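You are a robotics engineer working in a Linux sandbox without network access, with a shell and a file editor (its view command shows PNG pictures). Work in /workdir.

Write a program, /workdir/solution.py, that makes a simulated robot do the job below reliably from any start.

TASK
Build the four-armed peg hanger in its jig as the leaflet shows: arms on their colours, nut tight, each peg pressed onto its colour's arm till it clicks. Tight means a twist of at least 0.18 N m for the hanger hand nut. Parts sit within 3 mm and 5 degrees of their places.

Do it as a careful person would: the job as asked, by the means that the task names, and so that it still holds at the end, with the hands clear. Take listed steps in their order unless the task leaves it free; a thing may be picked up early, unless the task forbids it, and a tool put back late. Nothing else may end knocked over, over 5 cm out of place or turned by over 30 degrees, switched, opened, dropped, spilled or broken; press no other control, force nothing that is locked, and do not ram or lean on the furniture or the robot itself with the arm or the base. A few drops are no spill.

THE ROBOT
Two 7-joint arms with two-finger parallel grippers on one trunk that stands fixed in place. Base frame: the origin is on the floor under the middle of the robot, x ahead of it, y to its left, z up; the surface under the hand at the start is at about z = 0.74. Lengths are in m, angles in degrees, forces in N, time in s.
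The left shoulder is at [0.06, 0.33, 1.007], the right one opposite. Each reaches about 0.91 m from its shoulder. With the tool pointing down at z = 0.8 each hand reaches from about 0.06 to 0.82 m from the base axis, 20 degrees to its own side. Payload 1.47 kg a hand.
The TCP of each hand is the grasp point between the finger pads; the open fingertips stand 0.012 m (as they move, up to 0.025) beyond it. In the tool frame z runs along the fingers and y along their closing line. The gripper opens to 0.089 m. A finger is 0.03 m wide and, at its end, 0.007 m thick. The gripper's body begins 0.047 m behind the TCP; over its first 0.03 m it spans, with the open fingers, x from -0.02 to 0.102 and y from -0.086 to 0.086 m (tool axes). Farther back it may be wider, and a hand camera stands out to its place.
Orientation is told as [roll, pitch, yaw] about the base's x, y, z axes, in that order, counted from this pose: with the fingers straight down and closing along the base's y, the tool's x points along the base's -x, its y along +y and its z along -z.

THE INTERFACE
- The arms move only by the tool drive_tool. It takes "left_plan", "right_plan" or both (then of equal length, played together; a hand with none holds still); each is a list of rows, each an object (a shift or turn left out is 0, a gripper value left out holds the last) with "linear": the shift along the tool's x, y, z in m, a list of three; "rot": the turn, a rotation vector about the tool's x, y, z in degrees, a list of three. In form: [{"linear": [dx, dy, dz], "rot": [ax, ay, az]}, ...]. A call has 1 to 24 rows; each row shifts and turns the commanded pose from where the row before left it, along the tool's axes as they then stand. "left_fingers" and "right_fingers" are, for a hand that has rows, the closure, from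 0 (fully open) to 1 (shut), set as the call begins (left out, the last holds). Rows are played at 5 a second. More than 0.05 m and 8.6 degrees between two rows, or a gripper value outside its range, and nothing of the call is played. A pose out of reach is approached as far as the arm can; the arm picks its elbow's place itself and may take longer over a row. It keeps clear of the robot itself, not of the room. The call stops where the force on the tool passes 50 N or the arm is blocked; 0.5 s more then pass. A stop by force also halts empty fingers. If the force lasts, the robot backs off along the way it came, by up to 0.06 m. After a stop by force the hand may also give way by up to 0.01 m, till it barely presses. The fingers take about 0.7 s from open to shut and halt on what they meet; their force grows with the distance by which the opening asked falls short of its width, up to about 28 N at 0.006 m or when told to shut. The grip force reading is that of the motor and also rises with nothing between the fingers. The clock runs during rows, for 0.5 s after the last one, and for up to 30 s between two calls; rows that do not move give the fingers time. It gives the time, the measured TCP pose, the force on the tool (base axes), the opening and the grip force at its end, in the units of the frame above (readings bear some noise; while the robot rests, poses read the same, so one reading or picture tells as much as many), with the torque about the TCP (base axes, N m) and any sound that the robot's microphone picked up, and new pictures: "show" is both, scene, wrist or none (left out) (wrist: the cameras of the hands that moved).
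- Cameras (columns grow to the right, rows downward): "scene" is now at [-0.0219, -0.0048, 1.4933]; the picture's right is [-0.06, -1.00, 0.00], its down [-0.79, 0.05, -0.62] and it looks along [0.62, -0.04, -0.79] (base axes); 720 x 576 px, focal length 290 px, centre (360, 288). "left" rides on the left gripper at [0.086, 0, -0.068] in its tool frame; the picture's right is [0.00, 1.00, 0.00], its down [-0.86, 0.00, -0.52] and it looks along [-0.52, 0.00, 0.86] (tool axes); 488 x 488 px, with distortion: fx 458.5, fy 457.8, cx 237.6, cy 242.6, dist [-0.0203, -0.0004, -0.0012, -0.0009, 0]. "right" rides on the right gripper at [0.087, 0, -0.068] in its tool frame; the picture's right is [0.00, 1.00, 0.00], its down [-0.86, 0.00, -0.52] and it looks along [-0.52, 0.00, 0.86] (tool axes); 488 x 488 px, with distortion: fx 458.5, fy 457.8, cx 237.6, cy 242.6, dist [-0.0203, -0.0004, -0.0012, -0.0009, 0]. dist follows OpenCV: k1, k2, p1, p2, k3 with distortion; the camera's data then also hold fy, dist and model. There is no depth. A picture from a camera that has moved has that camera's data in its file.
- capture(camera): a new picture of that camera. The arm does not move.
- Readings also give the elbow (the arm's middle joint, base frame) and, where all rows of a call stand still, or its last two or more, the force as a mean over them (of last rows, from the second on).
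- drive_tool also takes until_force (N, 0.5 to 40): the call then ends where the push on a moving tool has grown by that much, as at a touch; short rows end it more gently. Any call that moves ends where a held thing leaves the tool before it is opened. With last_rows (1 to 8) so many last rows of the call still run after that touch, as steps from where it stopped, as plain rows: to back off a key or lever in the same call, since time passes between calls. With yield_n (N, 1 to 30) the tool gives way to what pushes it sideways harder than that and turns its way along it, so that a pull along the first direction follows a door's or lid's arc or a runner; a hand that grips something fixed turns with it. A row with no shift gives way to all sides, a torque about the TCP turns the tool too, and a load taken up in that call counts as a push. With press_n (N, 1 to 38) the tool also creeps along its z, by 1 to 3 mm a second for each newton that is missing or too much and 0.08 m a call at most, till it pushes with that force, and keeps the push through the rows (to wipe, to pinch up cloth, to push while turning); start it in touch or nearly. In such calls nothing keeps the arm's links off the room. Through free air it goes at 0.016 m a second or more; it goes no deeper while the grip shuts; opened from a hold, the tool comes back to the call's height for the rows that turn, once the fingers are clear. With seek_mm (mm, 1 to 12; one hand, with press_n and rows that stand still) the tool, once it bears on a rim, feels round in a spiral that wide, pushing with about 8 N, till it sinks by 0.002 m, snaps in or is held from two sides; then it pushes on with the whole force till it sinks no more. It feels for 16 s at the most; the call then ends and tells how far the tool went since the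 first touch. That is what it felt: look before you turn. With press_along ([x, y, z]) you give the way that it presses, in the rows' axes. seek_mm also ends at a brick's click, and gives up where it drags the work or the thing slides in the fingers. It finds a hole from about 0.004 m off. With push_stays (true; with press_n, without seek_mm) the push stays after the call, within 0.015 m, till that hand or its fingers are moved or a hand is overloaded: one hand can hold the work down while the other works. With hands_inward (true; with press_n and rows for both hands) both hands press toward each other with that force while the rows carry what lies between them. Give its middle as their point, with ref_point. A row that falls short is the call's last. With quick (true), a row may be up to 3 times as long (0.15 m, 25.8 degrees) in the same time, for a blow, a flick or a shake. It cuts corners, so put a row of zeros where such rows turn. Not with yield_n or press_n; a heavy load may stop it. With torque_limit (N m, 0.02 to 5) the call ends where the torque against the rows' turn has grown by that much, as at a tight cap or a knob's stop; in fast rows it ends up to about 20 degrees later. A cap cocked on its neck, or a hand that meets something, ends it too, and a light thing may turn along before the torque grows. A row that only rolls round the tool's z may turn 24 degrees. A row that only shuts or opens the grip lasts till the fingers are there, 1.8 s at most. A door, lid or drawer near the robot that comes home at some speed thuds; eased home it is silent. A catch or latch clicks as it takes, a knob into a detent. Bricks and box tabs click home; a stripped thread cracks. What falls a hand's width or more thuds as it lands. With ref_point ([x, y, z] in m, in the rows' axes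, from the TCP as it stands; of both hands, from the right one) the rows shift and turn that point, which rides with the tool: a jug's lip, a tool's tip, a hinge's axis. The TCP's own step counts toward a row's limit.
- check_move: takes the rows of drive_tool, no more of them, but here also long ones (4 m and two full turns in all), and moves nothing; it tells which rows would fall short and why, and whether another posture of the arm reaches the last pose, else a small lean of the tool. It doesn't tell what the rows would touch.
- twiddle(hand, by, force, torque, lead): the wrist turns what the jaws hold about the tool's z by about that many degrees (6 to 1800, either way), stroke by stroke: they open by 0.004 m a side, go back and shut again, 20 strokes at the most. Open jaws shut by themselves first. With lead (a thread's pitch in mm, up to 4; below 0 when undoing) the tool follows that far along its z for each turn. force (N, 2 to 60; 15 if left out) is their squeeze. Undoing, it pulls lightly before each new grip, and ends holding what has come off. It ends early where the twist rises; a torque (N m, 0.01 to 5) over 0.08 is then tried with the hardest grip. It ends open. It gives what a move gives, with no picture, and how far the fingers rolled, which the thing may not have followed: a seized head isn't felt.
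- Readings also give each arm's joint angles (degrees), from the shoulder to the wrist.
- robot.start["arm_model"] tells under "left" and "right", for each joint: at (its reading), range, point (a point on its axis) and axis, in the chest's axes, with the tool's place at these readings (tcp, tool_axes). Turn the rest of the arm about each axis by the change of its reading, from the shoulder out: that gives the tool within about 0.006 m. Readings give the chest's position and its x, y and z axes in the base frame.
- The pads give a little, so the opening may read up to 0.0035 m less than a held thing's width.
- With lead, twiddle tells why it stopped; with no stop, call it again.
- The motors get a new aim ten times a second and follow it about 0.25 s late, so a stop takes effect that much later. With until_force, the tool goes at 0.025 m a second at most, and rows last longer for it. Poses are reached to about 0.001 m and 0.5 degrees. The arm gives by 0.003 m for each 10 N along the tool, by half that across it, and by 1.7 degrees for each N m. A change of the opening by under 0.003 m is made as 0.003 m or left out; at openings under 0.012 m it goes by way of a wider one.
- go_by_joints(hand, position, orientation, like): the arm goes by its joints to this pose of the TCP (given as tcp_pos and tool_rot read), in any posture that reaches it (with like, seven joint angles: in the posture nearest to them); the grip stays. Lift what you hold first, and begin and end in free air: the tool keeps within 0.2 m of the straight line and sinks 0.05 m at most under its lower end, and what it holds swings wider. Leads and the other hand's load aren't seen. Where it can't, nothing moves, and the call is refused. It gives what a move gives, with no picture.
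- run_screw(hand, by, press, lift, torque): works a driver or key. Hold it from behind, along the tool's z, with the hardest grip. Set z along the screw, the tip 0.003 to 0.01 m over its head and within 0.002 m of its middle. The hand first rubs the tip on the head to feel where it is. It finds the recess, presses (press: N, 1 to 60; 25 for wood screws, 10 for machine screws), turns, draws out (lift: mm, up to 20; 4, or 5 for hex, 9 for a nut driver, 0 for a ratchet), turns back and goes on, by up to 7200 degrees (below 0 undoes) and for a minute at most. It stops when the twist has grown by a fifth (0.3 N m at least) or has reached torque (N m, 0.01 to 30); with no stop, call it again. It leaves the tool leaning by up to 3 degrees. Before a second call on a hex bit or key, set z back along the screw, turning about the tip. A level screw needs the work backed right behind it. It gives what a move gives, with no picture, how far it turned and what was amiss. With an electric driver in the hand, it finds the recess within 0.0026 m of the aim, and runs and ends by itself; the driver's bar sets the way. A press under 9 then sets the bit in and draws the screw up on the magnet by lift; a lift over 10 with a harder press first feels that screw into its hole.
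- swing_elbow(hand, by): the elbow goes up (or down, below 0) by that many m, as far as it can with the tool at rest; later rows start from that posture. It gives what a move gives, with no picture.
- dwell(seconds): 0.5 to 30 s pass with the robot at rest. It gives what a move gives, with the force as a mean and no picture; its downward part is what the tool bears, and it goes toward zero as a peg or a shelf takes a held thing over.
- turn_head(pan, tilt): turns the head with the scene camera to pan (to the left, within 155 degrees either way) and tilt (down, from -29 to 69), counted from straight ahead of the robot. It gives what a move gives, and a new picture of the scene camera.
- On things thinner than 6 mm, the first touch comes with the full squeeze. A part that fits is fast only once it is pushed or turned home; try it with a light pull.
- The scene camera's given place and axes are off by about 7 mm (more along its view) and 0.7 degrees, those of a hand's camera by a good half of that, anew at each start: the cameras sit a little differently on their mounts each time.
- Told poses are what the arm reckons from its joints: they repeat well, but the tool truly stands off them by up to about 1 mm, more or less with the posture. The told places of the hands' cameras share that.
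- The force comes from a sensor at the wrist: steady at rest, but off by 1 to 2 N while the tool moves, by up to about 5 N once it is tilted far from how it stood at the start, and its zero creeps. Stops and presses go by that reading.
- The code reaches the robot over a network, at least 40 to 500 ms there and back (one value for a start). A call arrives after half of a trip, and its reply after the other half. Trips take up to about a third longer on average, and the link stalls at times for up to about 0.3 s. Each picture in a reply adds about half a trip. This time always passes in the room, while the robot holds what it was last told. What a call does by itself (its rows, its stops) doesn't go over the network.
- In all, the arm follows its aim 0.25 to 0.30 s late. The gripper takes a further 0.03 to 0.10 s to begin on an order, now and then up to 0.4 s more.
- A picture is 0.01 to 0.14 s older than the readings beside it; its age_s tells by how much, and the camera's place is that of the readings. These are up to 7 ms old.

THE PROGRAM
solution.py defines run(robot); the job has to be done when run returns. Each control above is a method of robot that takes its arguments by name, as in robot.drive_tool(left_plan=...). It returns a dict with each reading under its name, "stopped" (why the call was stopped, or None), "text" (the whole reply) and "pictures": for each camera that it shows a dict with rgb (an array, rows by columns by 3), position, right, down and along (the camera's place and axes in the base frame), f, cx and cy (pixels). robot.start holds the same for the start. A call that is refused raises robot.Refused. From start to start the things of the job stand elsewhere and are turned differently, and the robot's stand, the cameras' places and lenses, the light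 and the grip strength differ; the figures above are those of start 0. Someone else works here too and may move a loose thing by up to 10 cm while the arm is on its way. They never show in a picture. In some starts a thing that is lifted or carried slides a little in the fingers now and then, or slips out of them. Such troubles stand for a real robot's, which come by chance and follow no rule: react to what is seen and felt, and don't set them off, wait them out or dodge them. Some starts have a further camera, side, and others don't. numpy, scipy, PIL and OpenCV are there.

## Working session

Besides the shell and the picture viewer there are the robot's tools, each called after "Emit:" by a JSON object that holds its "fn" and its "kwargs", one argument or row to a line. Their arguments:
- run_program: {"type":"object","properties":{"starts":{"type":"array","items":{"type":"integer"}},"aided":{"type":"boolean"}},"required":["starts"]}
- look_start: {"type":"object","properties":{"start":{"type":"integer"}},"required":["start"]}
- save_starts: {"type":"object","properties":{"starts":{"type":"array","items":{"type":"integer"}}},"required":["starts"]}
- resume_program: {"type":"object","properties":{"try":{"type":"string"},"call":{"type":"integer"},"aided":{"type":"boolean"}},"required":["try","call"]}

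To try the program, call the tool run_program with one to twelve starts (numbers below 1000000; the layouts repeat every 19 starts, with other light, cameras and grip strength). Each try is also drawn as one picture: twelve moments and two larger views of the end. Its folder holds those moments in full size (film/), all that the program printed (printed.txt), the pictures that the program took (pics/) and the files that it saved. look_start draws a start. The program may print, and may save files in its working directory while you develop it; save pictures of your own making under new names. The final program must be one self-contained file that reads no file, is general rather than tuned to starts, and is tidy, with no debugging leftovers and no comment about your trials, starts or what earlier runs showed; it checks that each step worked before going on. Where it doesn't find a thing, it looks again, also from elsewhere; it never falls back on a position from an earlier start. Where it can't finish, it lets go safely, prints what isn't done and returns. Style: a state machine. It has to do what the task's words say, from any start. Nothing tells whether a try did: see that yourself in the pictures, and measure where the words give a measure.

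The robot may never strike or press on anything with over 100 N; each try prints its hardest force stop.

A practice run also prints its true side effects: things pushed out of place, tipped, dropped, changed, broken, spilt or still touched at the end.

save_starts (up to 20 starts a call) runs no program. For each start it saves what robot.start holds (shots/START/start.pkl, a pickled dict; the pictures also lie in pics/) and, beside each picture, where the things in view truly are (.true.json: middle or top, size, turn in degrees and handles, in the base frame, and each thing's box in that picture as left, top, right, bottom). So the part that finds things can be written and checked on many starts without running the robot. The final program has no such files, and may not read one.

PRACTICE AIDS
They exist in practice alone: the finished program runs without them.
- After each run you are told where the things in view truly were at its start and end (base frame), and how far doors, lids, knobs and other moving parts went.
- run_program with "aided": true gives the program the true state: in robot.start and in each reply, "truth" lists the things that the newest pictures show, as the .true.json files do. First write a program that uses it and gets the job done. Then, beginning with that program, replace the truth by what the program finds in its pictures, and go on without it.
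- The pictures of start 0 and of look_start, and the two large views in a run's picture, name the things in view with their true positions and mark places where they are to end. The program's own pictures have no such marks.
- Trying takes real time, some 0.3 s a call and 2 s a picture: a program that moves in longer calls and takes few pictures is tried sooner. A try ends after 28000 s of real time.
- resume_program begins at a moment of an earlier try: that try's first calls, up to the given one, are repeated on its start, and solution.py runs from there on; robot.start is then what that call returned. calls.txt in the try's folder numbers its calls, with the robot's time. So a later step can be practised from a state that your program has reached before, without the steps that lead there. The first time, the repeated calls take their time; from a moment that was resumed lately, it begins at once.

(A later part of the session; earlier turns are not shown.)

```bash
cd /workdir && cat src/e_world.py src/f_plan.py
```

```text
# ---------------------------------------------------------------- what lies where

FLAT = spread((3, 3, 0.2), (0.3, 0.3, 10))      # the doubt about a part that stands on a known level


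class Part:
    """A part of the hanger. pose is None while its place is unknown."""

    def __init__(self, shape, colour):
        self.shape, self.colour = shape, colour
        self.pose = None
        self.doubt = None       # standard deviations of the pose
        self.seat = None        # where it sits in the hanger, once it is there
        self.inspected = False  # whether the pose is good enough to plan a grasp
        self.last_seen = np.zeros(3)

    def __str__(self):
        return f'{self.colour} {self.shape.name}'

    def forget(self):
        if self.pose is not None:
            self.last_seen = self.pose[:3, 3]
        self.pose, self.seat, self.inspected = None, None, False

    def blocks(self):
        return [apply(self.pose, block) for block in self.shape.blocks]


class World:
    """The jig, the leaflet and the parts, as far as they have been seen."""

    def __init__(self):
        self.arms = {colour: Part(ARM, colour) for colour in SEATS}
        self.hub = Part(HUB, 'white')
        self.hub.pose = np.eye(4)
        self.plate, self.nut = Part(PLATE, 'white'), Part(NUT, 'orange')
        self.pegs = [Part(PEG, colour) for colour in PEG_ORDER for _ in STUDS]
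        self.parts = [*self.arms.values(), self.plate, self.nut, *self.pegs]
        self.leaflet = leaflet_points(shift(0.16), -0.45, 0.45)     # as near as it may stand, until it is seen

    def landmark(self, part):
        """What a part is put on, or next to."""
        return self.arms[part.colour] if part.shape is PEG else self.plate if part.shape is NUT else self.hub

    def seen(self, but=None):
        return [part for part in (self.hub, *self.parts) if part.pose is not None and part is not but]

    def others(self, but=None):
        """Everything that may hide a part, as (colour, piece)."""
        return ([(None, piece) for piece in JIG + HUB_PINS]
                + [(colour, apply(turn('z', angle), box((13, 45), (-12, 12), (-6, 0)))) for colour, angle in SEATS.items()]
                + [(part.colour, block) for part in self.seen(but) for block in part.blocks()])

    def relief(self, but=None):
        relief = Relief([BOARD] + JIG + HUB_PINS + RACK_PINS)
        for part in self.seen(but):
            relief.add(apply(part.pose, part.shape.skin))
        relief.add(self.leaflet)
        return relief

    def measure(self, part, guess, doubt, pictures, blinds=(), **options):
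        return measure(part.shape, part.colour, guess, doubt, pictures, self.others(part) + list(blinds), **options)

    def read_rack(self, pictures):
        """Take missing pegs from the rack's pins that are seen to bear one of their colour."""
        head = box((-3, 3), (-4, 0, 4), (20, 30, 40, 46, 52))
        for pose in RACK:
            if any(np.linalg.norm(part.pose[:3, 3] - pose[:3, 3]) < 15 * MM for part in self.seen()):
                continue
            views = [(picture, picture.project(apply(pose, head))) for picture in pictures]
            views = [(picture, pixels) for picture, pixels in views if picture.shows(pixels).all()]
            shares = {colour: sorted(picture.at(picture.masks[colour], pixels).mean() for picture, pixels in views)
                      for colour in SEATS}
            colour = max(shares, key=lambda colour: sum(shares[colour]))
            missing = [peg for peg in self.pegs if peg.pose is None and peg.colour == colour]
            if missing and len(views) > 1 and shares[colour][-2] > 0.7:
                missing[0].pose, missing[0].doubt, missing[0].inspected = pose, FLAT, True

    def take_stock(self, pictures):
        """Find the loose parts anew in pictures of the whole table."""
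        loose = [part for part in self.parts if part.seat is None]
        for part in loose:
            part.forget()
        self.read_rack(pictures)
        for part in loose:
            for clump in self.traces(part, pictures)[:4] if part.pose is None else ():
                middle = clump.mean(0)
                showing = [picture for picture in pictures if picture.shows(picture.project(middle[None]), 30).all()]
                showing.sort(key=lambda picture: np.linalg.norm(picture.camera[:3, 3] - middle))
                if showing and self.identify(part, clump, showing[:4]):
                    break

    def traces(self, part, pictures, around=None):
        """Clumps of a part's colour that no known thing explains, anywhere on the table or around a point."""
        if around is None:
            spacing, low, high = 4 * MM, SEARCH_FROM, SEARCH_TO
        else:
            spacing, low, high = 2.5 * MM, around[:2] - part.shape.size - 40 * MM, around[:2] + part.shape.size + 40 * MM
        spots = np.stack(np.meshgrid(*map(np.arange, low, high, (spacing, spacing)), [0.0]), -1).reshape(-1, 3)
        leaflet = Relief([])
        leaflet.add(self.leaflet)
        spots = spots[leaflet.under(spots, 0) < TABLE_Z + 15 * MM]
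        ground, top = Relief([BOARD]).under(spots, 0), self.relief(part).under(spots, 16 * MM)
        heights = np.arange(spacing / 2, 0.056 if part.shape is PEG else 0.03, spacing)[:, None, None] * (0, 0, 1)
        spots = np.concatenate([spots + ground[:, None] * (0, 0, 1), (spots + top[:, None] * (0, 0, 1))[top > -15 * MM]])
        points = (spots + heights).reshape(-1, 3).astype(np.float32)
        others = self.others(part)
        views = [(picture, *unexplained(picture, part.colour, others)) for picture in pictures]
        votes = carve(points, views)
        found = clumps(points, np.where(votes >= min(2, len(pictures)), votes, 0), spacing)
        return [clump for clump in found if 0.3 < np.ptp(clump, axis=0).max() / (2 * part.shape.size) < 1.7]

    def identify(self, part, clump, pictures):
        """Take a clump for a part if the part's outline fits it."""
        fit = recognise(part.shape, part.colour, clump, pictures, self.others(part))
        if fit.support < 0.6 or fit.count < 40 or apply(fit.pose, part.shape.cloud)[:, 2].min() < TABLE_Z - 6 * MM:
            return False
        if part.shape is NUT and lean(fit.pose) > 90:
            fit = fit._replace(pose=fit.pose @ shift(z=2 * NUT.middle[2]) @ turn('x', 180))
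        part.pose, part.doubt = fit.pose, spread(1, 2)
        level = BOARD_Z if fit.pose[2, 3] > (BOARD_Z + TABLE_Z) / 2 else TABLE_Z
        if lean(fit.pose) < 7 and abs(fit.pose[2, 3] - level) < 2.5 * MM:
            flat = self.measure(part, shift(*fit.pose[:2, 3], level) @ turn('z', heading(fit.pose)), FLAT, pictures)
            if flat.support > fit.support - 0.1:
                part.pose, part.doubt = flat.pose, FLAT
        return True


# ---------------------------------------------------------------- choosing grasps

APPROACH = 45 * MM      # the last stretch to a part, along the fingers
SPARE_OPENING, ASKEW_OPENING, RELEASE_OPENING = 14 * MM, 10 * MM, 9 * MM     # more than a part's width

# pose is the tool in the held part's frame; askew tells that the jaws hold it by two edges, not by two faces
Grasp = namedtuple('Grasp', 'pose width cost askew')
Option = namedtuple('Option', 'cost hand grasp')


def grasps_at(axes, centre, depth, width, cost, pitches, askew=False):
    """Grasps from the z side of axes, closing along their y, with the fingertips depth (mm) beyond centre (mm)."""
    found = []
    for flip, pitch in itertools.product((0, 180), pitches):
        tool = turn('y', pitch) @ turn('z', flip) @ DOWN @ shift(z=depth(abs(np.radians(pitch))) * MM - fingertip(width * MM))
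        found.append(Grasp(shift(*np.multiply(centre, MM)) @ axes @ tool, width * MM, cost + (pitch / 35) ** 2, askew))
    return found


def above(height):
    """The depth that keeps the fingertips' corners no more than height (mm) under the centre, whatever the pitch."""
    return lambda pitch: (height - 15 * np.sin(pitch)) / np.cos(pitch)


def arm_grasps():
    """Grasps from all round an arm. Those from its sides keep between the studs."""
    found = []
    for roll in range(-180, 180, 10):
        axes, skew = turn('x', roll), abs((roll + 45) % 90 - 45)
        width, across = np.ptp(BAR @ axes[:3, 1]) / MM, abs(axes[1, 1]) > 0.8
        places = [(x, (x / 35) ** 2) for x in (0, -15, 15, -30, 30, -45, 45, -58, 58)] if across else \
            [(-36, 1), (-50, 2), (5.5, 2), (45.5, 3)]
        depths = [(3.2, 0)] if roll % 180 == 0 else [(5, 0), (1, 1), (-2, 3)] if skew == 0 else [(5, 0), (3, 1), (1.5, 3)]
        for (x, cost), (depth, extra) in itertools.product(places, depths):
            found += grasps_at(axes, (x, 0, 5), above(depth), width, cost + extra + 2 * (skew > 0),
                               (0, 14, -14, 26, -26), skew > 0)
    return found


def round_grasps(centre, depths, width, pitches):
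    return [grasp for yaw in range(0, 180, 15) for depth, cost in depths
            for grasp in grasps_at(turn('z', yaw), centre, depth, width, cost, pitches)]


GRASPS = {
    ARM: arm_grasps(),
    PLATE: round_grasps((0, 0, 9), [(above(3.4), 0)], 28, (0, 12, -12)),
    NUT: round_grasps((0, 0, 8), [(above(5), 0), (above(1), 1)], 31, (0, 15, -15, 30, -30))
    + round_grasps((0, 0, 8), [(lambda pitch: 4, 1), (lambda pitch: 0, 2), (lambda pitch: -2, 4)], 31,
                   (30, -30, 45, -45, 60, -60, 75, -75)),
    PEG: grasps_at(np.eye(4), (0, 0, 42), lambda pitch: 11, 12, 0, (0, 12, -12, 24, -24, 36, -36, 48, -48))
    + grasps_at(turn('z', 90), (0, 0, 42), above(4.5), 14, 4, (42, -42, 54, -54))}

# How a part may be let go on the board: its tilt about x then, the tilt at which it comes to rest, and the cost.
LAYINGS = {
    ARM: [(0, 0, 0)] + [(side * tilt, side * rest, cost) for side in (1, -1) for tilt, rest, cost in (
        (22, 0, 1), (40, 0, 2), (50, 0, 4), (90, 90, 15), (102, 90, 16), (111, 90, 19), (137, 137, 30))],
    PLATE: [(0, 0, 0), (20, 0, 3)],
    NUT: [(0, 0, 0), (20, 0, 3), (40, 0, 5)],
    PEG: [(0, 0, 0), (90, 90, 20), (-90, -90, 20)]}
DROPS = [(2 * MM, 0), (6 * MM, 5), (15 * MM, 40)]       # from how high, where the gripper is in the way, and the cost


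def rolled(grasp, opening):
    """An askew grasp on an arm, after the jaws have rolled the arm as far as their opening shows."""
    for roll in sorted(range(-60, 61), key=abs):
        pose = frame(ARM.middle) @ turn('x', roll) @ frame(-ARM.middle) @ grasp.pose
        if np.ptp(BAR @ pose[:3, 1]) < opening + 0.6 * MM:
            return grasp._replace(pose=pose, width=opening)
    return grasp


def open_width(grasp):
    """The opening with which a part is approached."""
    return grasp.width + (ASKEW_OPENING if grasp.askew else SPARE_OPENING)


def backed(poses, distance=APPROACH):
    return poses @ shift(z=-distance)


def effort(hand, poses):
    """The cost of holding the tool in poses."""
    tilt = 180 - lean(poses)
    return hand.strain(poses) + np.where(tilt < 52, (tilt / 30) ** 2, np.inf)


def access(hand, poses, openings, relief):
    """The cost of working at poses: within reach, and free at both openings and on the way in along the fingers."""
    costs = effort(hand, poses) + hand.strain(backed(poses)) / 4
    for opening, distance in [(openings[0], 0.0)] + [(openings[1], share * APPROACH) for share in (0, 0.3, 1)]:
        left = np.flatnonzero(costs < np.inf)
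        costs[left[Gripper(opening).room(relief, backed(poses[left], distance)) < 0]] = np.inf
    left = np.flatnonzero(costs < np.inf)
    costs[left[Gripper(openings[1]).room(relief, poses[left], 4 * MM) < 0]] += 1.5
    return costs


def pick_options(hands, part, relief):
    """Every grasp with which a hand can take a part where it lies, the cheapest first."""
    options, alike = [], {}
    for grasp in GRASPS[part.shape]:
        alike.setdefault((round(grasp.width, 3), round(open_width(grasp), 3)), []).append(grasp)
    for hand, (openings, grasps) in itertools.product(hands, alike.items()):
        costs = access(hand, part.pose @ np.array([grasp.pose for grasp in grasps]), openings, relief)
        options += [Option(cost + grasp.cost + hand.parked / 2, hand, grasp)
                    for cost, grasp in zip(costs, grasps) if cost < np.inf]
    return sorted(options, key=lambda option: option.cost)


def best_seat(hand, part, grasp, seats, relief):
    """The cost and the pose of the best of the seats for a part in a grasp."""
    tilt = 180 - lean(grasp.pose)
    if grasp.askew or part.shape is NUT and tilt > 4 or part.shape is PEG and (tilt > 40 or abs(grasp.pose[1, 1]) < 0.9):
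        return np.inf, None
    costs = access(hand, seats @ grasp.pose, (grasp.width, grasp.width + RELEASE_OPENING), relief)
    return costs.min(), seats[costs.argmin()]


def direct_option(part, options, seats, relief):
    """The option that takes a part to a seat most easily, with the whole cost; or None."""
    best = None
    for option in options:
        if best and option.cost >= best.cost:
            break
        cost = option.cost + best_seat(option.hand, part, option.grasp, seats, relief)[0]
        if cost < (best.cost if best else np.inf):
            best = option._replace(cost=cost)
    return best


def stopovers(hands, part, seats, relief):
    """Poses in which a part may be let go on a free spot of the board, and the cost of going on from each."""
    shape = part.shape
    onward = [(hand, np.array([grasp.pose for grasp in GRASPS[shape] if grasp.cost < 2
                               and best_seat(hand, part, grasp, seats, relief)[0] < np.inf])) for hand in hands]
    spots = np.array([shift(x, y, BOARD_Z) @ turn('z', yaw) for x in np.arange(-0.12, 0.12, 0.03)
                      for y in np.arange(-0.33, 0.34, 0.03) for yaw in range(0, 360, 30)])
    poses, costs = [], []
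    for tilt, rest, cost in LAYINGS[shape]:
        let_go, rested = (raised(tilted, -apply(tilted, shape.cloud)[:, 2].min())
                          for tilted in (turn('x', angle) @ frame(-shape.middle) for angle in (tilt, rest)))
        placed = apply(spots @ rested, shape.cloud[::4])
        on_board = ((placed[..., :2] > BOARD[0, :2] + 12 * MM) & (placed[..., :2] < BOARD[-1, :2] - 12 * MM)).all((1, 2))
        free = spots[on_board & (relief.under(placed, 26 * MM).max(1) < BOARD_Z + MM)]
        further = np.full(len(free), 12.0)
        for hand, tools in onward if rest == 0 and len(free) else ():
            if len(tools):
                further = np.minimum(further, effort(hand, (free @ rested)[:, None] @ tools).min(1))
        cramped = relief.under(apply(free, shape.middle[None])[:, 0], 76 * MM) > -40 * MM
        poses.append(free @ let_go)
        costs.append(cost + further + 3 * cramped)
    return np.concatenate(poses), np.concatenate(costs)


def best_stopover(hand, grasp, poses, costs, relief):
    """The cost and the pose of the best of the stopovers for a part in a grasp."""
    ranks = costs + effort(hand, poses @ grasp.pose)
    order = np.argsort(ranks)[:np.isfinite(ranks).sum()]
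    order = order[np.unique(np.geomspace(1, len(order), 150).astype(int)) - 1] if len(order) else order
    best = np.inf, None
    for drop, extra in DROPS:
        if len(order) and ranks.min() + extra < best[0]:
            places = raised(poses[order], drop)
            totals = costs[order] + extra + access(hand, places @ grasp.pose, (grasp.width, grasp.width + 4 * MM), relief)
            best = min(best, (totals.min(), places[totals.argmin()]), key=lambda each: each[0])
    return best
```

```bash
cd /workdir && cat src/g_job.py; cat dev/debug.py dev/build.sh dev/ed.py dev/load.py dev/show.sh
```

```text
# ---------------------------------------------------------------- the job

OVERVIEW = [(0.08, 0.03), (0.08, 0.27), (-0.12, 0.31)]      # spots to look at, on a hand's own side
OUTSKIRTS = [(-0.16, 0.0), (0.22, 0.1), (0.2, 0.42), (-0.05, 0.48)]
NEAR, FAR = 0.19, 0.44      # distances to look from
PROBES = np.array([(0, 0), (0, 0), (1.5, 0), (-1.5, 0), (0, 1.5), (0, -1.5)]) * MM     # aims, as insertions fail
NUT_TORQUE, NUT_PITCH = 0.27, 1.5
PEG_FORCE = 44
EMPTY = 6 * MM      # shut fingers hold nothing under this opening
ATTEMPTS = 10


class Job:
    """The state machine. Each state is a method that returns the next state, or None at the end."""

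    def __init__(self, robot):
        self.hands = [Hand(robot, name) for name in ('right', 'left')]
        self.world = World()
        self.calibrated = False
        self.part = None        # the part being worked on
        self.seats = None       # the poses in which it may sit
        self.seat = None        # the one chosen
        self.hand = None        # the hand and the grasp for it
        self.grasp = None
        self.holding = False
        self.tight = False
        self.unloaded = None    # the force reading before the part touched its seat
        self.trouble = None
        self.attempts = Counter()
        self.misses = Counter()

    def run(self):
        state = self.find_jig
        while state:
            try:
                state = state()
            except Trouble as trouble:
                print(f'{self.part or "jig"}: {trouble}')
                self.trouble = trouble
                self.attempts[self.part] += 1
                state = self.recover if self.attempts[self.part] < ATTEMPTS else self.give_up

    # ------------------------------------------------------------ moving and looking

    def travel(self, hand, goal, opening=None, relief=None):
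        """Take a hand to a pose in free air, with the other one out of the way."""
        for other in self.hands:
            if other is not hand and not other.parked:
                self.park(other, relief=relief)
        self.go(hand, goal, opening, relief)

    def go(self, hand, goal, opening=None, relief=None):
        carrying = self.holding and hand is self.hand
        load = apply(inverse(self.grasp.pose), self.part.shape.cloud) if carrying else None
        narrower = opening is not None and opening < hand.opening
        hand.parked = False
        way = route(hand, goal, opening if narrower else hand.opening, relief or self.world.relief(), load)
        for stretch in np.array_split(way, len(way) // 16 + 1):
            hand.move(stretch, rest=1, opening=opening if narrower else None)
            hand.lift_elbow()
        if opening is not None and opening > hand.opening + 2 * MM:
            hand.grip(opening)

    def park(self, hand, aside=0.42, relief=None):
        place = shift(0.37 - hand.jig[0, 3], hand.side * aside, 0.24) @ turn('z', 180) @ DOWN
        self.go(hand, place, relief=relief)
        hand.parked = True

    def views(self, hand, points, distance, count):
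        """Pictures of points from several sides."""
        pictures = []
        for pose in viewpoints(hand, np.reshape(points, (-1, 3)), distance, count, self.world.relief(self.part)):
            self.travel(hand, pose, FULL_OPENING)
            pictures.append(hand.look())
        return pictures

    def overview(self, hand):
        return [picture for x, y in OVERVIEW for picture in self.views(hand, (x, hand.side * y, BOARD_Z), FAR, 2)]

    def close_views(self, points, count=3):
        middle = points.mean(0)
        some = points[np.linspace(0, len(points) - 1, 12).astype(int)]
        return self.views(self.nearest_hand(middle), some - some.mean(0) + middle, NEAR, count)

    def nearest_hand(self, point):
        return min(self.hands, key=lambda hand: np.linalg.norm(apply(hand.jig, point[None])[0] - hand.shoulder)
                   + 0.06 * hand.parked)

    def inspect(self, part, points):
        """Look closely at what seems to be a part. Tells whether it is one; if so, its pose is taken."""
        pictures = self.close_views(points)
        clumps_seen = self.world.traces(part, pictures, points.mean(0)) if pictures else []
        part.inspected = any(self.world.identify(part, clump, pictures) for clump in clumps_seen[:2])
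        return part.inspected

    # ------------------------------------------------------------ states: getting to know the place

    def find_jig(self):
        """Find the hub from high up."""
        anything = Relief([box((-400, 600), (-700, 700), (0, 70))])
        hand, other = self.hands
        hand.jig = other.jig = shift(0.55, 0, HUB_ABOVE_FLOOR)
        self.park(other, 0.34, anything)
        for y, x in itertools.product((-0.04, 0.08, -0.2), (-0.14, -0.24, -0.05)):
            self.go(hand, shift(x, y, 0.26) @ DOWN, relief=anything)
            found = find_hub(hand.look(), 0)
            if found:
                hub = hand.jig @ found[1]
                hand.jig = other.jig = shift(*hub[:2, 3], HUB_ABOVE_FLOOR) @ turn('z', heading(hub))
                return self.survey
        raise Trouble('the hub is not to be seen')

    def survey(self):
        """Calibrate each hand on the jig, and look over the table with it."""
        world, overview = self.world, []
        for hand in self.hands:
            close = self.views(hand, (0, 0, 0), NEAR, 4)
            self.feel_level(hand)
            far = self.overview(hand)
            hand.learn_mount(close + far)
            hand.white_gain = white_gain(close)
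            for picture in close + far:
                picture.develop()
            if not calibrate(hand, close + far):
                raise Trouble(f'the {hand.name} camera does not agree with the jig')
            overview += far
        self.calibrated = True
        leaflet = find_leaflet(overview)
        world.leaflet = world.leaflet if leaflet is None else leaflet
        world.take_stock(overview)
        return self.next_step

    def feel_level(self, hand):
        """Touch a post's top with the fingertips, which fixes the jig's height."""
        opening = 6 * MM
        post = turn('z', hand.side * 135) @ shift(0.15, 0, fingertip(opening)) @ DOWN
        self.travel(hand, raised(post, 25 * MM), opening)
        hand.look()
        for depth, back in ((45 * MM, 4 * MM), (33 * MM, 25 * MM)):
            if not hand.touch(raised(hand.aimed, -depth), 2):
                raise Trouble('the post is not there')
            hand.jig = raised(hand.jig, hand.pose[2, 3] - fingertip(hand.opening))
            hand.move([raised(post, back)])

    def take_stock(self):
        """Look over the whole table again, as things may have been moved."""
        self.world.take_stock([picture for hand in self.hands for picture in self.overview(hand)])
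        return self.next_step

    # ------------------------------------------------------------ states: choosing and finding a part

    def next_step(self):
        """Choose the next part and its seats, in the leaflet's order."""
        world = self.world
        loose = [part for part in world.parts if part.seat is None]
        if not loose:
            return self.review
        first = loose[0]
        alike = [part for part in loose if part.shape is first.shape and (part.shape is ARM or part.colour == first.colour)]
        missing = [part for part in alike if part.pose is None]
        if missing:
            self.part = missing[0]
            return self.search
        if first.shape is ARM:
            self.part = self.choose_arm(alike)
            self.seats = arm_seat(self.part.colour)[None]
        elif first.shape is PEG:
            self.part, self.seats = self.choose_peg(alike)
        else:
            self.part = first
            height = ARM_TOP if first is world.plate else PLATE_TOP
            self.seats = np.array([shift(z=height) @ turn('z', yaw) for yaw in range(0, 360, 30)])
        return self.plan if self.part.inspected else self.examine

    def choose_arm(self, arms):
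        """The arm that lies nearest to the seats of the others, so that none of them comes to lie over it."""
        def clearance(arm):
            lines = [apply(arm_seat(other.colour), ARM.cloud[::9]) for other in arms if other is not arm]
            return min((np.linalg.norm(line[:, :2] - arm.pose[:2, 3], axis=1).min() for line in lines), default=0)
        return min(arms, key=lambda arm: clearance(arm) + (lean(arm.pose) > 60))

    def choose_peg(self, pegs):
        """The peg for the innermost free stud, out of the easiest way to share the studs among the pegs."""
        arm = self.world.arms[pegs[0].colour]
        studs = [arm.pose @ shift(x * MM, 0, ARM_TOP) for x in STUDS]
        taken = [peg.pose for peg in self.world.pegs if peg.seat is not None]
        seats = [np.array([stud, stud @ turn('z', 180)]) for stud in studs
                 if all(gap(stud, pose)[0] > 15 * MM for pose in taken)]
        costs = []
        for peg in pegs:
            relief = self.world.relief(peg)
            options = pick_options(self.hands, peg, relief)
            costs.append([getattr(direct_option(peg, options, seat, relief), 'cost', 30 if options else 60) for seat in seats])
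        order = min(itertools.permutations(range(len(pegs))),
                    key=lambda order: sum(costs[peg][stud] * 0.99 ** stud for stud, peg in enumerate(order)))
        return pegs[order[0]], seats[0]

    def examine(self):
        """Measure the part from close by."""
        part = self.part
        if self.inspect(part, apply(part.pose, part.shape.cloud)):
            return self.plan
        raise Lost('it is not where it was')

    def search(self):
        """Look for a part: around where it was last, then all over the table."""
        part, world, pictures, tried = self.part, self.world, [], []
        spots = [(x, hand.side * y) for spots in (OVERVIEW, OUTSKIRTS) for hand in self.hands for x, y in spots]
        spots.sort(key=lambda spot: np.linalg.norm(spot - part.last_seen[:2]))
        for spot in [part.last_seen[:2]] + spots:
            target = np.r_[spot, BOARD_Z]
            pictures += self.views(self.nearest_hand(target), target, FAR, 3)
            world.read_rack(pictures)
            if part.pose is not None:
                return self.next_step
            for clump in world.traces(part, pictures)[:3]:
                if all(np.linalg.norm(clump.mean(0) - place) > 20 * MM for place in tried):
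                    tried.append(clump.mean(0))
                    if self.inspect(part, clump):
                        return self.next_step
        self.attempts[part] += ATTEMPTS // 2
        raise Trouble('it is not to be found')

    # ------------------------------------------------------------ states: moving a part

    def plan(self):
        """Choose the hand and the grasp: straight to the seat if possible, else by way of the board."""
        part, relief = self.part, self.world.relief(self.part)
        options = pick_options(self.hands, part, relief)
        best = direct_option(part, options, self.seats, relief)
        if options and (best is None or best.cost > options[0].cost + 12):
            stops = stopovers(self.hands, part, self.seats, relief)
            ways = [option._replace(cost=option.cost + 6 + best_stopover(option.hand, option.grasp, *stops, relief)[0])
                    for option in options[:60]]
            best = min(ways + [best] * bool(best), key=lambda option: option.cost)
        if best is None or best.cost == np.inf:
            raise Lost('no grasp reaches it')
        _, self.hand, self.grasp = best
        return self.pick

    def pick(self):
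        """Check the part's place from just above it, grip it and lift it."""
        part, hand, grasp = self.part, self.hand, self.grasp
        self.travel(hand, backed(part.pose @ grasp.pose), open_width(grasp))
        fit = self.world.measure(part, part.pose, part.doubt, [hand.look()])
        if fit.support < 0.5 or fit.count < 20 or gap(fit.pose, part.pose)[0] > 5 * MM:
            raise Lost('it is not where it was')
        part.pose = fit.pose
        goal = part.pose @ grasp.pose
        hand.move([backed(goal, 22 * MM)], rest=1)
        hand.settle(backed(goal, 22 * MM), 0.6 * MM)
        if not hand.touch(goal, 5):
            hand.settle(goal, 0.5 * MM)
        elif gap(hand.pose, goal)[0] > 2.5 * MM:
            raise Lost('the fingers met something on the way to it')
        hand.grip(0)
        if not (8 * MM if grasp.askew else grasp.width - 3.5 * MM) < hand.opening < grasp.width + 2.5 * MM:
            hand.grip(open_width(grasp))
            raise Lost('the fingers did not close on it')
        error = step_between(goal, hand.pose) * (1, 0, 1, 0, 1, 0)
        grasp = grasp._replace(pose=grasp.pose @ nudge(error))
        self.grasp = rolled(grasp, hand.opening) if grasp.askew else grasp
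        self.holding = True
        part.forget()
        if hand.touch(raised(hand.aimed, 14 * MM), 12, 5 * MM):
            self.let_go()
            raise Lost('it is caught')
        hand.move([raised(hand.aimed, 20 * MM)], rest=1)
        self.check_hold(hand.look())
        return self.deliver

    def check_hold(self, picture):
        """See how the part sits between the fingers. Tells how far it has moved there."""
        part, hand = self.part, self.hand
        if hand.opening < EMPTY:
            raise Dropped('the fingers are empty')
        guess, roll = picture.tool @ inverse(self.grasp.pose), 10 if self.grasp.askew else 0.4
        pads = picture.tool @ shift(z=fingertip(hand.opening) - 8 * MM)
        steady = self.world.measure(part, guess, spread((0.3, 1, 0.3), (roll, 0.4, 0.5)), [picture], axes=pads)
        slid = self.world.measure(part, guess, spread((4, 1, 4), (roll, 8, 0.5)), [picture], axes=pads,
                                  reaches=(24, 14, 8, 4, 2))
        fit = slid if slid.support > steady.support + 0.12 else steady
        if fit.support < 0.45:
            return 0.0
        self.grasp = self.grasp._replace(pose=inverse(fit.pose) @ picture.tool)
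        return gap(guess, fit.pose)[0]

    def deliver(self):
        """Carry the part to just over its seat, if the grasp allows, and see part and seat in one picture."""
        part, hand, world = self.part, self.hand, self.world
        for _ in range(4):
            cost, seat = best_seat(hand, part, self.grasp, self.seats, world.relief())
            if cost == np.inf:
                break
            self.travel(hand, raised(seat, part.shape.entry + 8 * MM) @ self.grasp.pose)
            picture = hand.look()
            if self.check_hold(picture) < 1.5 * MM:
                held, mark = picture.tool @ inverse(self.grasp.pose), world.landmark(part)
                fit = world.measure(mark, mark.pose, spread((2, 2, 0.1), (0.1, 0.1, 2)), [picture], reaches=(10, 5, 2),
                                    blinds=[(part.colour, apply(held, block)) for block in part.shape.blocks])
< truncated lines 303-348 >
...      over = self.seat @ probe @ self.grasp.pose
        hand.move([over], rest=1)
        hand.settle(over, 0.3 * MM)
        hand.clicked, self.unloaded = False, hand.force
        hand.touch(raised(hand.aimed, -part.shape.entry - 8 * MM), 4, 2.5 * MM)
        if part.shape is PEG:
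            return self.press_home
        if part.shape is NUT:
            return self.tighten
        if self.height() > 2 * MM:
            raise self.miss('it does not go down')
        self.let_go()
        return self.verify

    def press_home(self):
        """Press the peg until it clicks."""
        part, hand = self.part, self.hand
        hand.press(self.seat[:3, 3] + (0, 0, self.height()), PEG_FORCE, self.unloaded)
        if not hand.clicked:
            raise self.miss('it does not click')
        self.let_go()
        part.pose = part.seat = self.seat
        return self.next_step

    def tighten(self):
        """Run the nut down until it takes the torque."""
        part, hand = self.part, self.hand
        hand.drive([raised(hand.aimed, -2.5 * MM)])
        self.holding, part.pose, part.doubt = False, self.seat, spread(1.5, 3)
        for _ in range(4):
            hand.call('twiddle', hand=hand.name, by=1800, force=15, torque=NUT_TORQUE, lead=NUT_PITCH)
            self.tight = 'rose to the torque' in hand.reply['text']
            if self.tight:
                break
        hand.move([backed(hand.aimed)], rest=1)
        if not self.tight:
            raise Lost('it does not get tight')
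        return self.verify

    def verify(self):
        """See that the part sits as it should."""
        part = self.part
        pictures = [self.hand.look()]
        for _ in range(2):
            fit = self.world.measure(part, self.seat, spread((2, 2, 0.5), (0.3, 0.3, 3)), pictures)
            distance, angle = gap(self.seat, fit.pose)
            if fit.support > 0.7 and fit.count > 25 and distance < 2.5 * MM and (angle < 1.5 or part.shape is not ARM):
                part.seat = self.seat
                part.pose = shift(*fit.pose[:2, 3], self.seat[2, 3]) @ turn('z', heading(fit.pose))
                return self.next_step
            pictures = self.close_views(apply(self.seat, part.shape.cloud))
        raise Lost('it does not sit right')

    def review(self):
        """Look the whole hanger over."""
        world = self.world
        for colour, arm in world.arms.items():
            pictures = self.close_views(apply(arm.pose, ARM.cloud + (0, 0, 0.02)), 2)
            for part in [arm] + [peg for peg in world.pegs if peg.colour == colour]:
                world.measure(part, part.pose, spread((2, 2, 1), (1, 1, 3)), pictures)
        return self.withdraw

    # ------------------------------------------------------------ states: trouble, and the end

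    def recover(self):
        """Back away, drop what is no longer known, and go on from there."""
        part, trouble, self.trouble = self.part, self.trouble, None
        if self.holding and (isinstance(trouble, Dropped) or self.hand.opening < EMPTY):
            self.holding = False
            part.last_seen = (self.hand.pose @ inverse(self.grasp.pose))[:3, 3]
        elif isinstance(trouble, Lost) and part.inspected:
            part.inspected = False
        elif isinstance(trouble, Lost):
            part.forget()
        for hand in self.hands:
            if hand.pose[2, 3] < 0.12:
                hand.drive([raised(hand.aimed, 25 * MM) if self.holding else backed(hand.aimed, 30 * MM)], row_shift=10 * MM)
        if not self.calibrated:
            return self.find_jig
        if self.holding:
            return self.deliver if self.misses[part] != 3 else self.set_down
        return self.take_stock if self.attempts[part] % 4 == 0 else self.next_step

    def give_up(self):
        """Put down what is held, safely."""
        try:
            if self.holding:
                self.lay_aside()
        except Trouble as trouble:
            print(f'{self.part}: {trouble}')
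        return self.withdraw

    def withdraw(self):
        """Take the hands clear and tell what is not done."""
        for hand in self.hands:
            try:
                if not hand.parked:
                    self.park(hand)
            except Trouble as trouble:
                print(trouble)
        undone = [str(part) for part in self.world.parts if part.seat is None]
        print('Not fitted: ' + ', '.join(undone) if undone else 'The hanger is built.')
        return None


def run(robot):
    Job(robot).run()


# ================= development wrapper (not part of the final program)
import pickle, time, traceback, os
np.set_printoptions(suppress=True, linewidth=250, precision=2)
LOG = open('log.txt', 'w'); PICS = []; CALLS = [0]; SNAPS = {}; JOB = [None]
def log(*a): print(*a, file=LOG, flush=True)
def six(p): return np.r_[p[:3, 3] / MM, Rotation.from_matrix(p[:3, :3]).as_euler('xyz', degrees=True)].round(2)
def mmdeg(s): return np.r_[s[:3] / MM, np.degrees(s[3:])].round(2)

class Spy:
    def __init__(self, robot): self._r = robot; self.start = robot.start; self.Refused = robot.Refused
    def __getattr__(self, name):
        def f(**k):
            r = getattr(self._r, name)(**k); CALLS[0] += 1
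            if name != 'capture':
                h = k.get('hand') or ('left' if 'left_plan' in k else 'right')
                extra = [l for l in r['text'].splitlines() if not l.startswith(('t:', 'left_', 'right_', 'chest', 'head')) and 'joints allow' not in l]
                extra = [l.replace('the force on the tool changed by as much as was asked; the commanded pose now lies on the row\'s line, as far along as the tool got', 'TOUCH') for l in extra]
                if abs(r[h + '_elbow'][1]) > 0.46: extra.append(f'ELBOW {r[h + "_elbow"]}')
                o = ' '.join(f'{a[-7:]}={np.round(b, 2)}' for a, b in k.items() if 'plan' not in a and a != 'hand')
                log(f'    #{CALLS[0]} t{r["t"]} {h[0]} {name if name != "drive_tool" else len(k[h + "_plan"])}', o or '', r[h + '_tcp_pos'], r[h + '_tool_rot'] if np.linalg.norm(r[h + '_force']) > 3 else '', 'F', r[h + '_force'], 'T', r[h + '_wrist_torque'], 'w', r[h + '_grip_width'], r[h + '_grip_force'], ' | '.join(extra)[:600])
            return r
        return f

_look = Hand.look
def look(self):
    p = _look(self); p.index = len(PICS)
    PICS.append(dict(hand=self.name, opening=p.opening, told=p.told, told_tool=p.told_tool, focal=p.focal, centre=p.centre, distortion=p.distortion,
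                     raw=cv2.imencode('.png', p.raw)[1], tag=STATE[0], call=CALLS[0]))
    log(f'   pic {p.index} #{CALLS[0]} off', mmdeg(self.offset)[:3], 'J', self.reading('joint angles')); return p
Hand.look = look
MEASURES = []
_wm = World.measure
def wm(self, part, guess, doubt, pictures, **o):
    f = _wm(self, part, guess, doubt, pictures, **o); ax = o.get('axes', guess)
    log(f'   measure {part} pics {[p.index for p in pictures]} sup {f.support:.2f} n {f.count} pose', six(f.pose), 'step', mmdeg(step_between(ax, f.pose @ inverse(guess) @ ax)))
    MEASURES.append(dict(part=self.parts.index(part) if part in self.parts else -1, guess=guess, doubt=doubt, pics=[p.index for p in pictures], o=o, fit=tuple(f), poses=[q.pose for q in self.parts]))
    return f
World.measure = wm
_rec = recognise
def recognise(shape, colour, clump, pictures, others):
    f = _rec(shape, colour, clump, pictures, others)
    log(f'   recognise {colour} {shape.name} pics {[p.index for p in pictures]} clump {len(clump)} {(clump.mean(0) / MM).round()} sup {f.support:.2f} n {f.count} pose', six(f.pose)); return f

STATE = ['']
STOP = lambda job: False
_lg = Job.let_go
def lg(self, *a):
    if self.seat is not None: log('  let go, height', round(self.height() / MM, 2), self.hand.clicked)
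    return _lg(self, *a)
Job.let_go = lg
HAND_KEYS = ('jig', 'mount', 'told_mount', 'offset', 'white_gain', 'aim', 'parked', 'shoulder', 'reply', 'clicked')
def snapshot(job, name):
    idx = lambda p: None if p is None else job.world.parts.index(p)
    rest = {k: v for k, v in job.__dict__.items() if k not in ('hands', 'world', 'part', 'hand', 'grasp', 'attempts', 'misses', 'trouble', 'pictures')}
    return pickle.dumps(dict(state=name, hands={h.name: {k: ({a: b for a, b in h.reply.items() if a not in ('pictures', 'truth')} if k == 'reply' else getattr(h, k)) for k in HAND_KEYS} for h in job.hands},
                parts=[{k: v for k, v in p.__dict__.items() if k != 'shape'} for p in job.world.parts], part=idx(job.part),
                hand=job.hand and job.hand.name, grasp=job.grasp and tuple(job.grasp), rest=rest))
def wrap(name):
    f = getattr(Job, name)
    def g(self, *a):
        STATE[0] = name; SNAPS[CALLS[0], name] = snapshot(self, name); t0 = time.process_time()
        log(f'STATE {name} #{CALLS[0]} {self.part}')
        if name in ('press_home', 'tighten'): log('  short', round(self.height() / MM, 2))
        if name == 'next_step' and STOP(self): return self.withdraw
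        try: r = f(self, *a)
        except Trouble as t: log('TROUBLE', type(t).__name__, t); raise
        if name == 'survey':
            for h in self.hands: log('  CAL', h.name, six(h.jig), mmdeg(step_between(np.eye(4), h.mount)), (h.told_mount[:3, 3] / MM).round(2), h.white_gain)
            log('  missing', [str(p) for p in self.world.parts if p.pose is None], 'leaflet', (self.world.leaflet[[0, -1]] / MM).round().tolist())
        if name in ('plan', 'pick', 'deliver'): log('  grasp', self.hand.name, six(self.grasp.pose), 'askew', self.grasp.askew, 'w', round(self.grasp.width, 4), 'cpu', round(time.process_time() - t0, 1))
        return r
    g.__name__ = name
    setattr(Job, name, g)
for n in 'find_jig survey next_step examine search plan pick deliver set_down insert verify tighten review recover withdraw give_up press_home take_stock straighten'.split():
    if hasattr(Job, n): wrap(n)

def restore(robot, path, call, name):
    d = pickle.load(open(path, 'rb')); s = pickle.loads(d['snaps'][call, name])
    job = Job.__new__(Job); job.hands = []; job.world = World(); job.world.leaflet = d['leaflet']
    for n in ('right', 'left'):
        h = Hand.__new__(Hand); h.robot, h.name, h.side, h.clicked = robot, n, 1 if n == 'left' else -1, False; h.__dict__.update(s['hands'][n]); job.hands.append(h)
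    for p, v in zip(job.world.parts, s['parts']): p.__dict__.update(v)
    job.part = None if s['part'] is None else job.world.parts[s['part']]
    job.hand = next((h for h in job.hands if h.name == s['hand']), None); g = s['grasp']; job.grasp = g and (Grasp(g[0], g[2], g[3], False) if np.ndim(g[1]) else Grasp(*g))
    job.attempts = Counter(); job.misses = Counter(); job.trouble = None; job.calibrated = True; job.seat = None; job.__dict__.update(s['rest']); CALLS[0] = call
    return job

def run(robot):
    spy = Spy(robot)
    job = restore(spy, *RESUME) if RESUME else Job(spy)
    try:
        if 'experiment' in globals(): experiment(job)
        else:
            if RESUME: job.find_jig = getattr(job, RESUME[2])
            job.run()
    except Exception: log(traceback.format_exc()); print(traceback.format_exc()[-600:])
    finally:
        pickle.dump(dict(hands={h.name: {k: getattr(h, k) for k in HAND_KEYS[:5] + ('shoulder',)} for h in job.hands}, pics=PICS, snaps=SNAPS, measures=MEASURES, leaflet=job.world.leaflet.astype(np.float32)), open('dump.pkl', 'wb'))
#!/bin/bash
# build.sh [resume-tuple] [extra file]
cd /workdir; cat src/*.py dev/debug.py > solution.py; echo "RESUME = ${1:-None}" >> solution.py
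[ -n "$2" ] && cat $2 >> solution.py
python3 -c "import ast;ast.parse(open('solution.py').read())"; cd /tmp && python3 -c "
import sys,time; t=time.time(); exec(open('/workdir/solution.py').read()); print('ok',round(time.time()-t,1),{k.name:len(v) for k,v in GRASPS.items()})"
def sub(path, old, new, n=1):
    s=open(path).read(); assert s.count(old)>=1, (path, old[:70]); open(path,'w').write(s.replace(old,new) if n==0 else s.replace(old,new,n))
A,B,C,D,W,F,G=['/workdir/src/'+x for x in 'a_geom.py b_vision.py c_robot.py d_scene.py e_world.py f_plan.py g_job.py'.split()]
DBG='/workdir/dev/debug.py'
import pickle, types, numpy as np, cv2, sys, os
def lib(*names):
    m = types.ModuleType('sol')
    exec(compile(''.join(open(f'/workdir/src/{n}').read() for n in sorted(os.listdir('/workdir/src')) if n.endswith('.py') and (not names or n[0] in names)), 'sol', 'exec'), m.__dict__)
    return m
def load(m, path):
    d = pickle.load(open(path, 'rb'))
    hands = {}
    for n, h in d['hands'].items():
        hands[n] = types.SimpleNamespace(name=n, opening=0.089, **h)
    pics = []
    for p in d['pics']:
        h = hands[p['hand']]; h.opening = p['opening']; h.told = lambda p=p: p['told_tool']
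        raw = p['raw'] if getattr(p['raw'], 'ndim', 1) == 3 else cv2.imdecode(p['raw'], 1)
        t = p['told']
        pic = m.Picture(dict(rgb=raw, position=t[:3, 3], right=t[:3, 0], down=t[:3, 1], along=t[:3, 2], f=p['focal'][0], fy=p['focal'][1], cx=p['centre'][0], cy=p['centre'][1], dist=p['distortion']), h)
        pic.tag = p['tag']; pics.append(pic)
    return hands, pics, d
def mont(ims, cols, out='/workdir/pics/m.png', scale=1.0, labels=None):
    ims = [np.ascontiguousarray(i) for i in ims]
    if scale != 1: ims = [cv2.resize(i, None, fx=scale, fy=scale, interpolation=cv2.INTER_AREA if scale < 1 else cv2.INTER_CUBIC) for i in ims]
    h = max(i.shape[0] for i in ims); w = max(i.shape[1] for i in ims)
    rows = -(-len(ims) // cols); M = np.zeros((rows * h, cols * w, 3), np.uint8)
    for k, i in enumerate(ims):
        i = i.copy()
        cv2.putText(i, str(labels[k] if labels else k), (3, 14), 0, 0.5, (255, 0, 0), 1)
        M[k // cols * h:k // cols * h + i.shape[0], k % cols * w:k % cols * w + i.shape[1]] = i
    cv2.imwrite(out, M[..., ::-1])

np.set_printoptions(suppress=True, linewidth=250, precision=2)
from scipy.spatial.transform import Rotation
def six(p): return np.r_[p[:3, 3] * 1000, Rotation.from_matrix(p[:3, :3]).as_euler('xyz', degrees=True)].round(2)
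def world_at(m, d, key):
    w = m.World(); s = pickle.loads(d['snaps'][key]); w.leaflet = d['leaflet']
    for p, v in zip(w.parts, s['parts']): p.__dict__.update(v)
    return w, s
def draw(m, pic, shape, pose, im=None, col=(255, 255, 255), z=1):
    im = cv2.resize(pic.raw, None, fx=z, fy=z, interpolation=cv2.INTER_CUBIC) if im is None else im
    pts, _ = m.outline(pic, shape, pose, 2.0); r, _ = m.rims(pic, shape, pose)
    for u in pic.project(m.apply(pose, np.r_[pts, r])): cv2.circle(im, tuple(np.rint((u + .5) * z - .5).astype(int).tolist()), 0, col, -1)
    return im
#!/bin/bash
# show.sh run from to [width]
awk -v a=$2 -v b=$3 '{ if (match($0,/#[0-9]+/)) n=substr($0,RSTART+1,RLENGTH-1)+0; if (n>=a && n<=b) print }' /workdir/runs/$1/log.txt | grep -v "^   pic" | sed -e 's/  */ /g' -e 's/, /,/g' -e 's/stopped in row \([0-9]*\) ([a-z]* hand):/row\1/' | cut -c1-${4:-200}
```

```bash
cd /workdir && sed -n 285,352p src/g_job.py; echo -------; sed -n 120,192p src/b_vision.py; echo ------; cat dev/e4.py; ls runs
```

```text
        if fit.support < 0.45:
            return 0.0
        self.grasp = self.grasp._replace(pose=inverse(fit.pose) @ picture.tool)
        return gap(guess, fit.pose)[0]

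    def deliver(self):
        """Carry the part to just over its seat, if the grasp allows, and see part and seat in one picture."""
        part, hand, world = self.part, self.hand, self.world
        for _ in range(4):
            cost, seat = best_seat(hand, part, self.grasp, self.seats, world.relief())
            if cost == np.inf:
                break
            self.travel(hand, raised(seat, part.shape.entry + 8 * MM) @ self.grasp.pose)
            picture = hand.look()
            if self.check_hold(picture) < 1.5 * MM:
                held, mark = picture.tool @ inverse(self.grasp.pose), world.landmark(part)
                fit = world.measure(mark, mark.pose, spread((2, 2, 0.1), (0.1, 0.1, 2)), [picture], reaches=(10, 5, 2),
                                    blinds=[(part.colour, apply(held, block)) for block in part.shape.blocks])
                self.seat = fit.pose @ inverse(mark.pose) @ seat if fit.support > 0.7 and fit.count > 25 else seat
                return self.insert
        return self.set_down

    def set_down(self):
        """Lay the part on a free spot of the board, to take it anew."""
        self.attempts[self.part] += 1
        self.lay_aside()
        return self.examine if self.attempts[self.part] < ATTEMPTS else self.give_up

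    def lay_aside(self):
        part, hand, relief = self.part, self.hand, self.world.relief()
        cost, pose = best_stopover(hand, self.grasp, *stopovers(self.hands, part, self.seats, relief), relief)
        if cost == np.inf:
            raise Trouble('there is no place to lay it down')
        self.travel(hand, raised(pose, 20 * MM) @ self.grasp.pose)
        self.check_hold(hand.look())
        hand.move([raised(pose, 8 * MM) @ self.grasp.pose])
        if hand.touch(raised(hand.aimed, -15 * MM), 2, 2 * MM) and lean(pose) > 10:
            hand.move([raised(hand.aimed, 2 * MM)])
        self.let_go(6 * MM)

    def let_go(self, extra=RELEASE_OPENING):
        """Open the fingers a little and draw them back."""
        part, hand = self.part, self.hand
        part.pose, part.doubt, part.inspected = hand.pose @ inverse(self.grasp.pose), spread(1.5, 3), False
        self.holding = False
        hand.grip(hand.opening + extra)
        hand.move([backed(hand.aimed, 14 * MM)], row_shift=7 * MM)
        hand.move([backed(hand.aimed, APPROACH - 14 * MM)], rest=1)

    # ------------------------------------------------------------ states: fitting a part

    def height(self):
        """How far the held part is over its seat."""
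        return (self.hand.pose @ inverse(self.grasp.pose))[2, 3] - self.seat[2, 3]

    def miss(self, what):
        self.misses[self.part] += 1
        return Trouble(what)

    def insert(self):
        """Lower the part onto its pins, bolt or stud."""
        part, hand = self.part, self.hand
        probe = shift(*PROBES[self.misses[part] % len(PROBES)], part.shape.entry + 2 * MM)
        over = self.seat @ probe @ self.grasp.pose
        hand.move([over], rest=1)
        hand.settle(over, 0.3 * MM)
        hand.clicked, self.unloaded = False, hand.force
        hand.touch(raised(hand.aimed, -part.shape.entry - 8 * MM), 4, 2.5 * MM)
-------
def seat_edges(picture, to_camera, reach):
    found = []
    for colour in SEATS:
        points, outward = seat_marks(colour)
        pixels = picture.project(points, to_camera)
        along = unit(picture.project(points + MM * np.cross(outward, (0, 0, 1)), to_camera) - pixels)
        normals = along[:, ::-1] * (1, -1)
        normals *= np.sign(dot(normals, picture.project(points + MM * outward, to_camera) - pixels))[:, None]
        offsets, good = picture.edges(colour, pixels, normals, reach)
        good &= picture.shows(pixels)
        found.append((points[good], (pixels + normals * offsets[:, None])[good], normals[good]))
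    return Edges(picture, *map(np.concatenate, zip(*found)))


def find_hub(picture, height):
    """The hub's edges and its pose in the picture's frame, from four colour patches in their order; or None."""
    spots = []
    for colour in SEATS:
        _, _, stats, centres = cv2.connectedComponentsWithStats(picture.masks[colour].astype(np.uint8))
        centres, areas = centres[1:], stats[1:, cv2.CC_STAT_AREA]
        if not (areas > 80).any():
            return None
        largest = np.argsort(-areas)[:min(14, (areas > 80).sum())]
        spots.append(picture.on_level(centres[largest], height) @ (1, 1j, 0))
    pattern = 28 * MM * np.exp(1j * np.radians(list(SEATS.values())))
    groups = np.array(list(itertools.product(*spots)))
    middles = groups.mean(1)
    turns = np.angle((groups - middles[:, None]) @ pattern.conj())
    errors = abs(groups - middles[:, None] - pattern * np.exp(1j * turns[:, None])).max(1)
    best = errors.argmin()
    if errors[best] > 8 * MM:
        return None
    hub = shift(middles[best].real, middles[best].imag, height) @ turn('z', np.degrees(turns[best]))
    step = np.zeros(6)
    for reach in (10, 6, 3, 2):
        edges = seat_edges(picture, picture.to_camera @ hub @ nudge(step), reach)
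        step = solve(lambda s: misfit(edges, picture.to_camera @ hub @ nudge(s)), step, spread(10, (0.5, 0.5, 10)), reach / 3)
    hub = hub @ nudge(step)
    return (edges, hub) if (abs(misfit(edges, picture.to_camera @ hub)) < 1).sum() > 90 else None


def calibrate(hand, pictures):
    """Fit the camera's mount, and the jig's place on its level, to the seats and posts as seen from several sides."""
    def errors(unknowns):
        mount, jig = nudge(unknowns[:6]), level @ nudge(unknowns[6:])
        misfits = [misfit(edges, inverse(edges.picture.told @ mount) @ jig) for edges in sightings]
        return np.concatenate([each - np.clip(each, -1, 1).mean() for each in misfits])

    seats = [found[0] for found in (find_hub(picture, 0) for picture in pictures) if found]
    if len(seats) < 4:
        return False
    for reach in (None, 5, 2):
        sightings = list(seats)
        for picture in pictures if reach else ():
            blinds = screens(picture, POSTS, 'wood', np.eye(4), [(None, piece) for piece in CENTRE])
            edges = part_edges(picture, POSTS, 'wood', np.eye(4), blinds, reach)[0]
            sightings += [edges] if edges and len(edges.points) > 40 else []
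        level, unknowns = hand.jig, np.r_[step_between(np.eye(4), hand.mount), np.zeros(6)]
        for scale in (2, 1) if reach else (20, 4, 1):
            unknowns = solve(errors, unknowns, np.r_[spread(5, 0.6), spread((20, 20, 0.01), (0.05, 0.05, 5))], scale)
        jig = level @ nudge(unknowns[6:])
        hand.mount, hand.jig = nudge(unknowns[:6]), frame(jig[:3, 3]) @ turn('z', heading(jig))
        for picture in pictures:
            picture.develop()
    return np.median(abs(errors(unknowns))) < 0.8


def white_gain(pictures):
    """The gains that make the bare parts of the hub grey."""
    bare = np.concatenate([apply(turn('z', angle), box((28, 32, 36), (-4, 0, 4), [0])) for angle in (0, 90, 180, 270)])
    white = np.concatenate([picture.at(picture.raw, picture.project(bare)) for picture in pictures]) + 1.0
    return np.median(white.mean(1, keepdims=True) / white, 0)

------
def jig_models(w, blinds=()):
    oth = w.others() + list(blinds)
    return [Model(POSTS, 'wood', np.eye(4), [(c, p) for c, p in oth if not any(p is q for q in POSTS.pieces)])]
def look_arm(job, hand, arm, tool):
    w = job.world
    job.travel(hand, backed(tool), 32 * MM); pic = hand.look()
    at = arm_seat(arm.colour) @ shift(61.5 * MM)
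    f = register(jig_models(w), at, spread((3, 3, 0.2), (0.1, 0.1, 0.3)), [pic], (16, 8, 4, 2))
    mo = f.pose @ inverse(at)
    fa = w.measure(arm, mo @ arm.pose, spread((1, 3, 0.1), (0.1, 0.1, 3)), [pic], reaches=(20, 10, 5, 2))
    arm.pose = inverse(mo) @ fa.pose
    e = step_between(arm_seat(arm.colour) @ shift(65.5 * MM), arm.pose @ shift(65.5 * MM))
    log('ARM', arm.colour, hand.name, 'post', round(f.support, 2), f.count, mmdeg(step_between(at, f.pose))[:2], 'arm', round(fa.support, 2), fa.count, 'stud err', mmdeg(e)[[0, 1, 5]])
    return mo
def experiment(job):
    w = job.world
    offs = [(2.5, 0, 1), (-3, 1, 1), (0, 2.5, 1), (0, 0, 1), (-3.5, 0, 1), (1.8, 0, 0), (-1.8, 0, 0), (0, -1.8, 0)]
    for dx, dy, seek in offs:
        state = job.next_step
        while state.__name__ != 'insert': state = state()
        hand, part = job.hand, job.part
        log('OFFSET', dx, dy, seek, 'seat', six(job.seat))
        over = job.seat @ shift(dx * MM, dy * MM, 9 * MM) @ job.grasp.pose
        hand.move([over], rest=1); hand.settle(over, 0.3 * MM); hand.clicked, job.unloaded = False, hand.force
        hand.touch(raised(hand.aimed, -15 * MM), 4, 2.5 * MM)
        rel = lambda: mmdeg(step_between(job.seat, hand.pose @ inverse(job.grasp.pose)))
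        log('  touched', rel())
        if seek:
            hand.call('drive_tool', **{f'{hand.name}_plan': [{}] * 2}, press_n=10, seek_mm=4, press_along=(-hand.pose[2, :3]).tolist())
            log('  sought', rel()); hand.aim = hand.told()
            hand.touch(raised(hand.aimed, -4 * MM), 1, MM); log('  resync', rel())
        hand.press(job.seat[:3, 3] + (0, 0, job.height()), PEG_FORCE, job.unloaded)
        log('  pressed', rel(), hand.clicked)
        if not hand.clicked:
            hand.move([raised(hand.aimed, 20 * MM)]); job.deliver(); job.insert(); log('  touched', rel())
            hand.press(job.seat[:3, 3] + (0, 0, job.height()), PEG_FORCE, job.unloaded); log('  pressed', rel(), hand.clicked)
            if not hand.clicked: break
        job.let_go(); part.pose = part.seat = job.seat
    for c in ('pink', 'yellow'):
        arm = w.arms[c]; job.part = arm
        pics = job.close_views(apply(arm.pose, ARM.cloud + (0, 0, 0.02)), 2)
        w.measure(arm, arm.pose, spread((2, 2, 1), (1, 1, 3)), pics)
002_start1
003_start0
004_start0
005_start0
006_start18
007_start10
007_start12
007_start14
007_start16
007_start3
007_start7
008_start1
008_start2
009_start20
009_start21
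009_start22
009_start26
009_start28
009_start29
009_start33
009_start37
010_start21
011_start21
```

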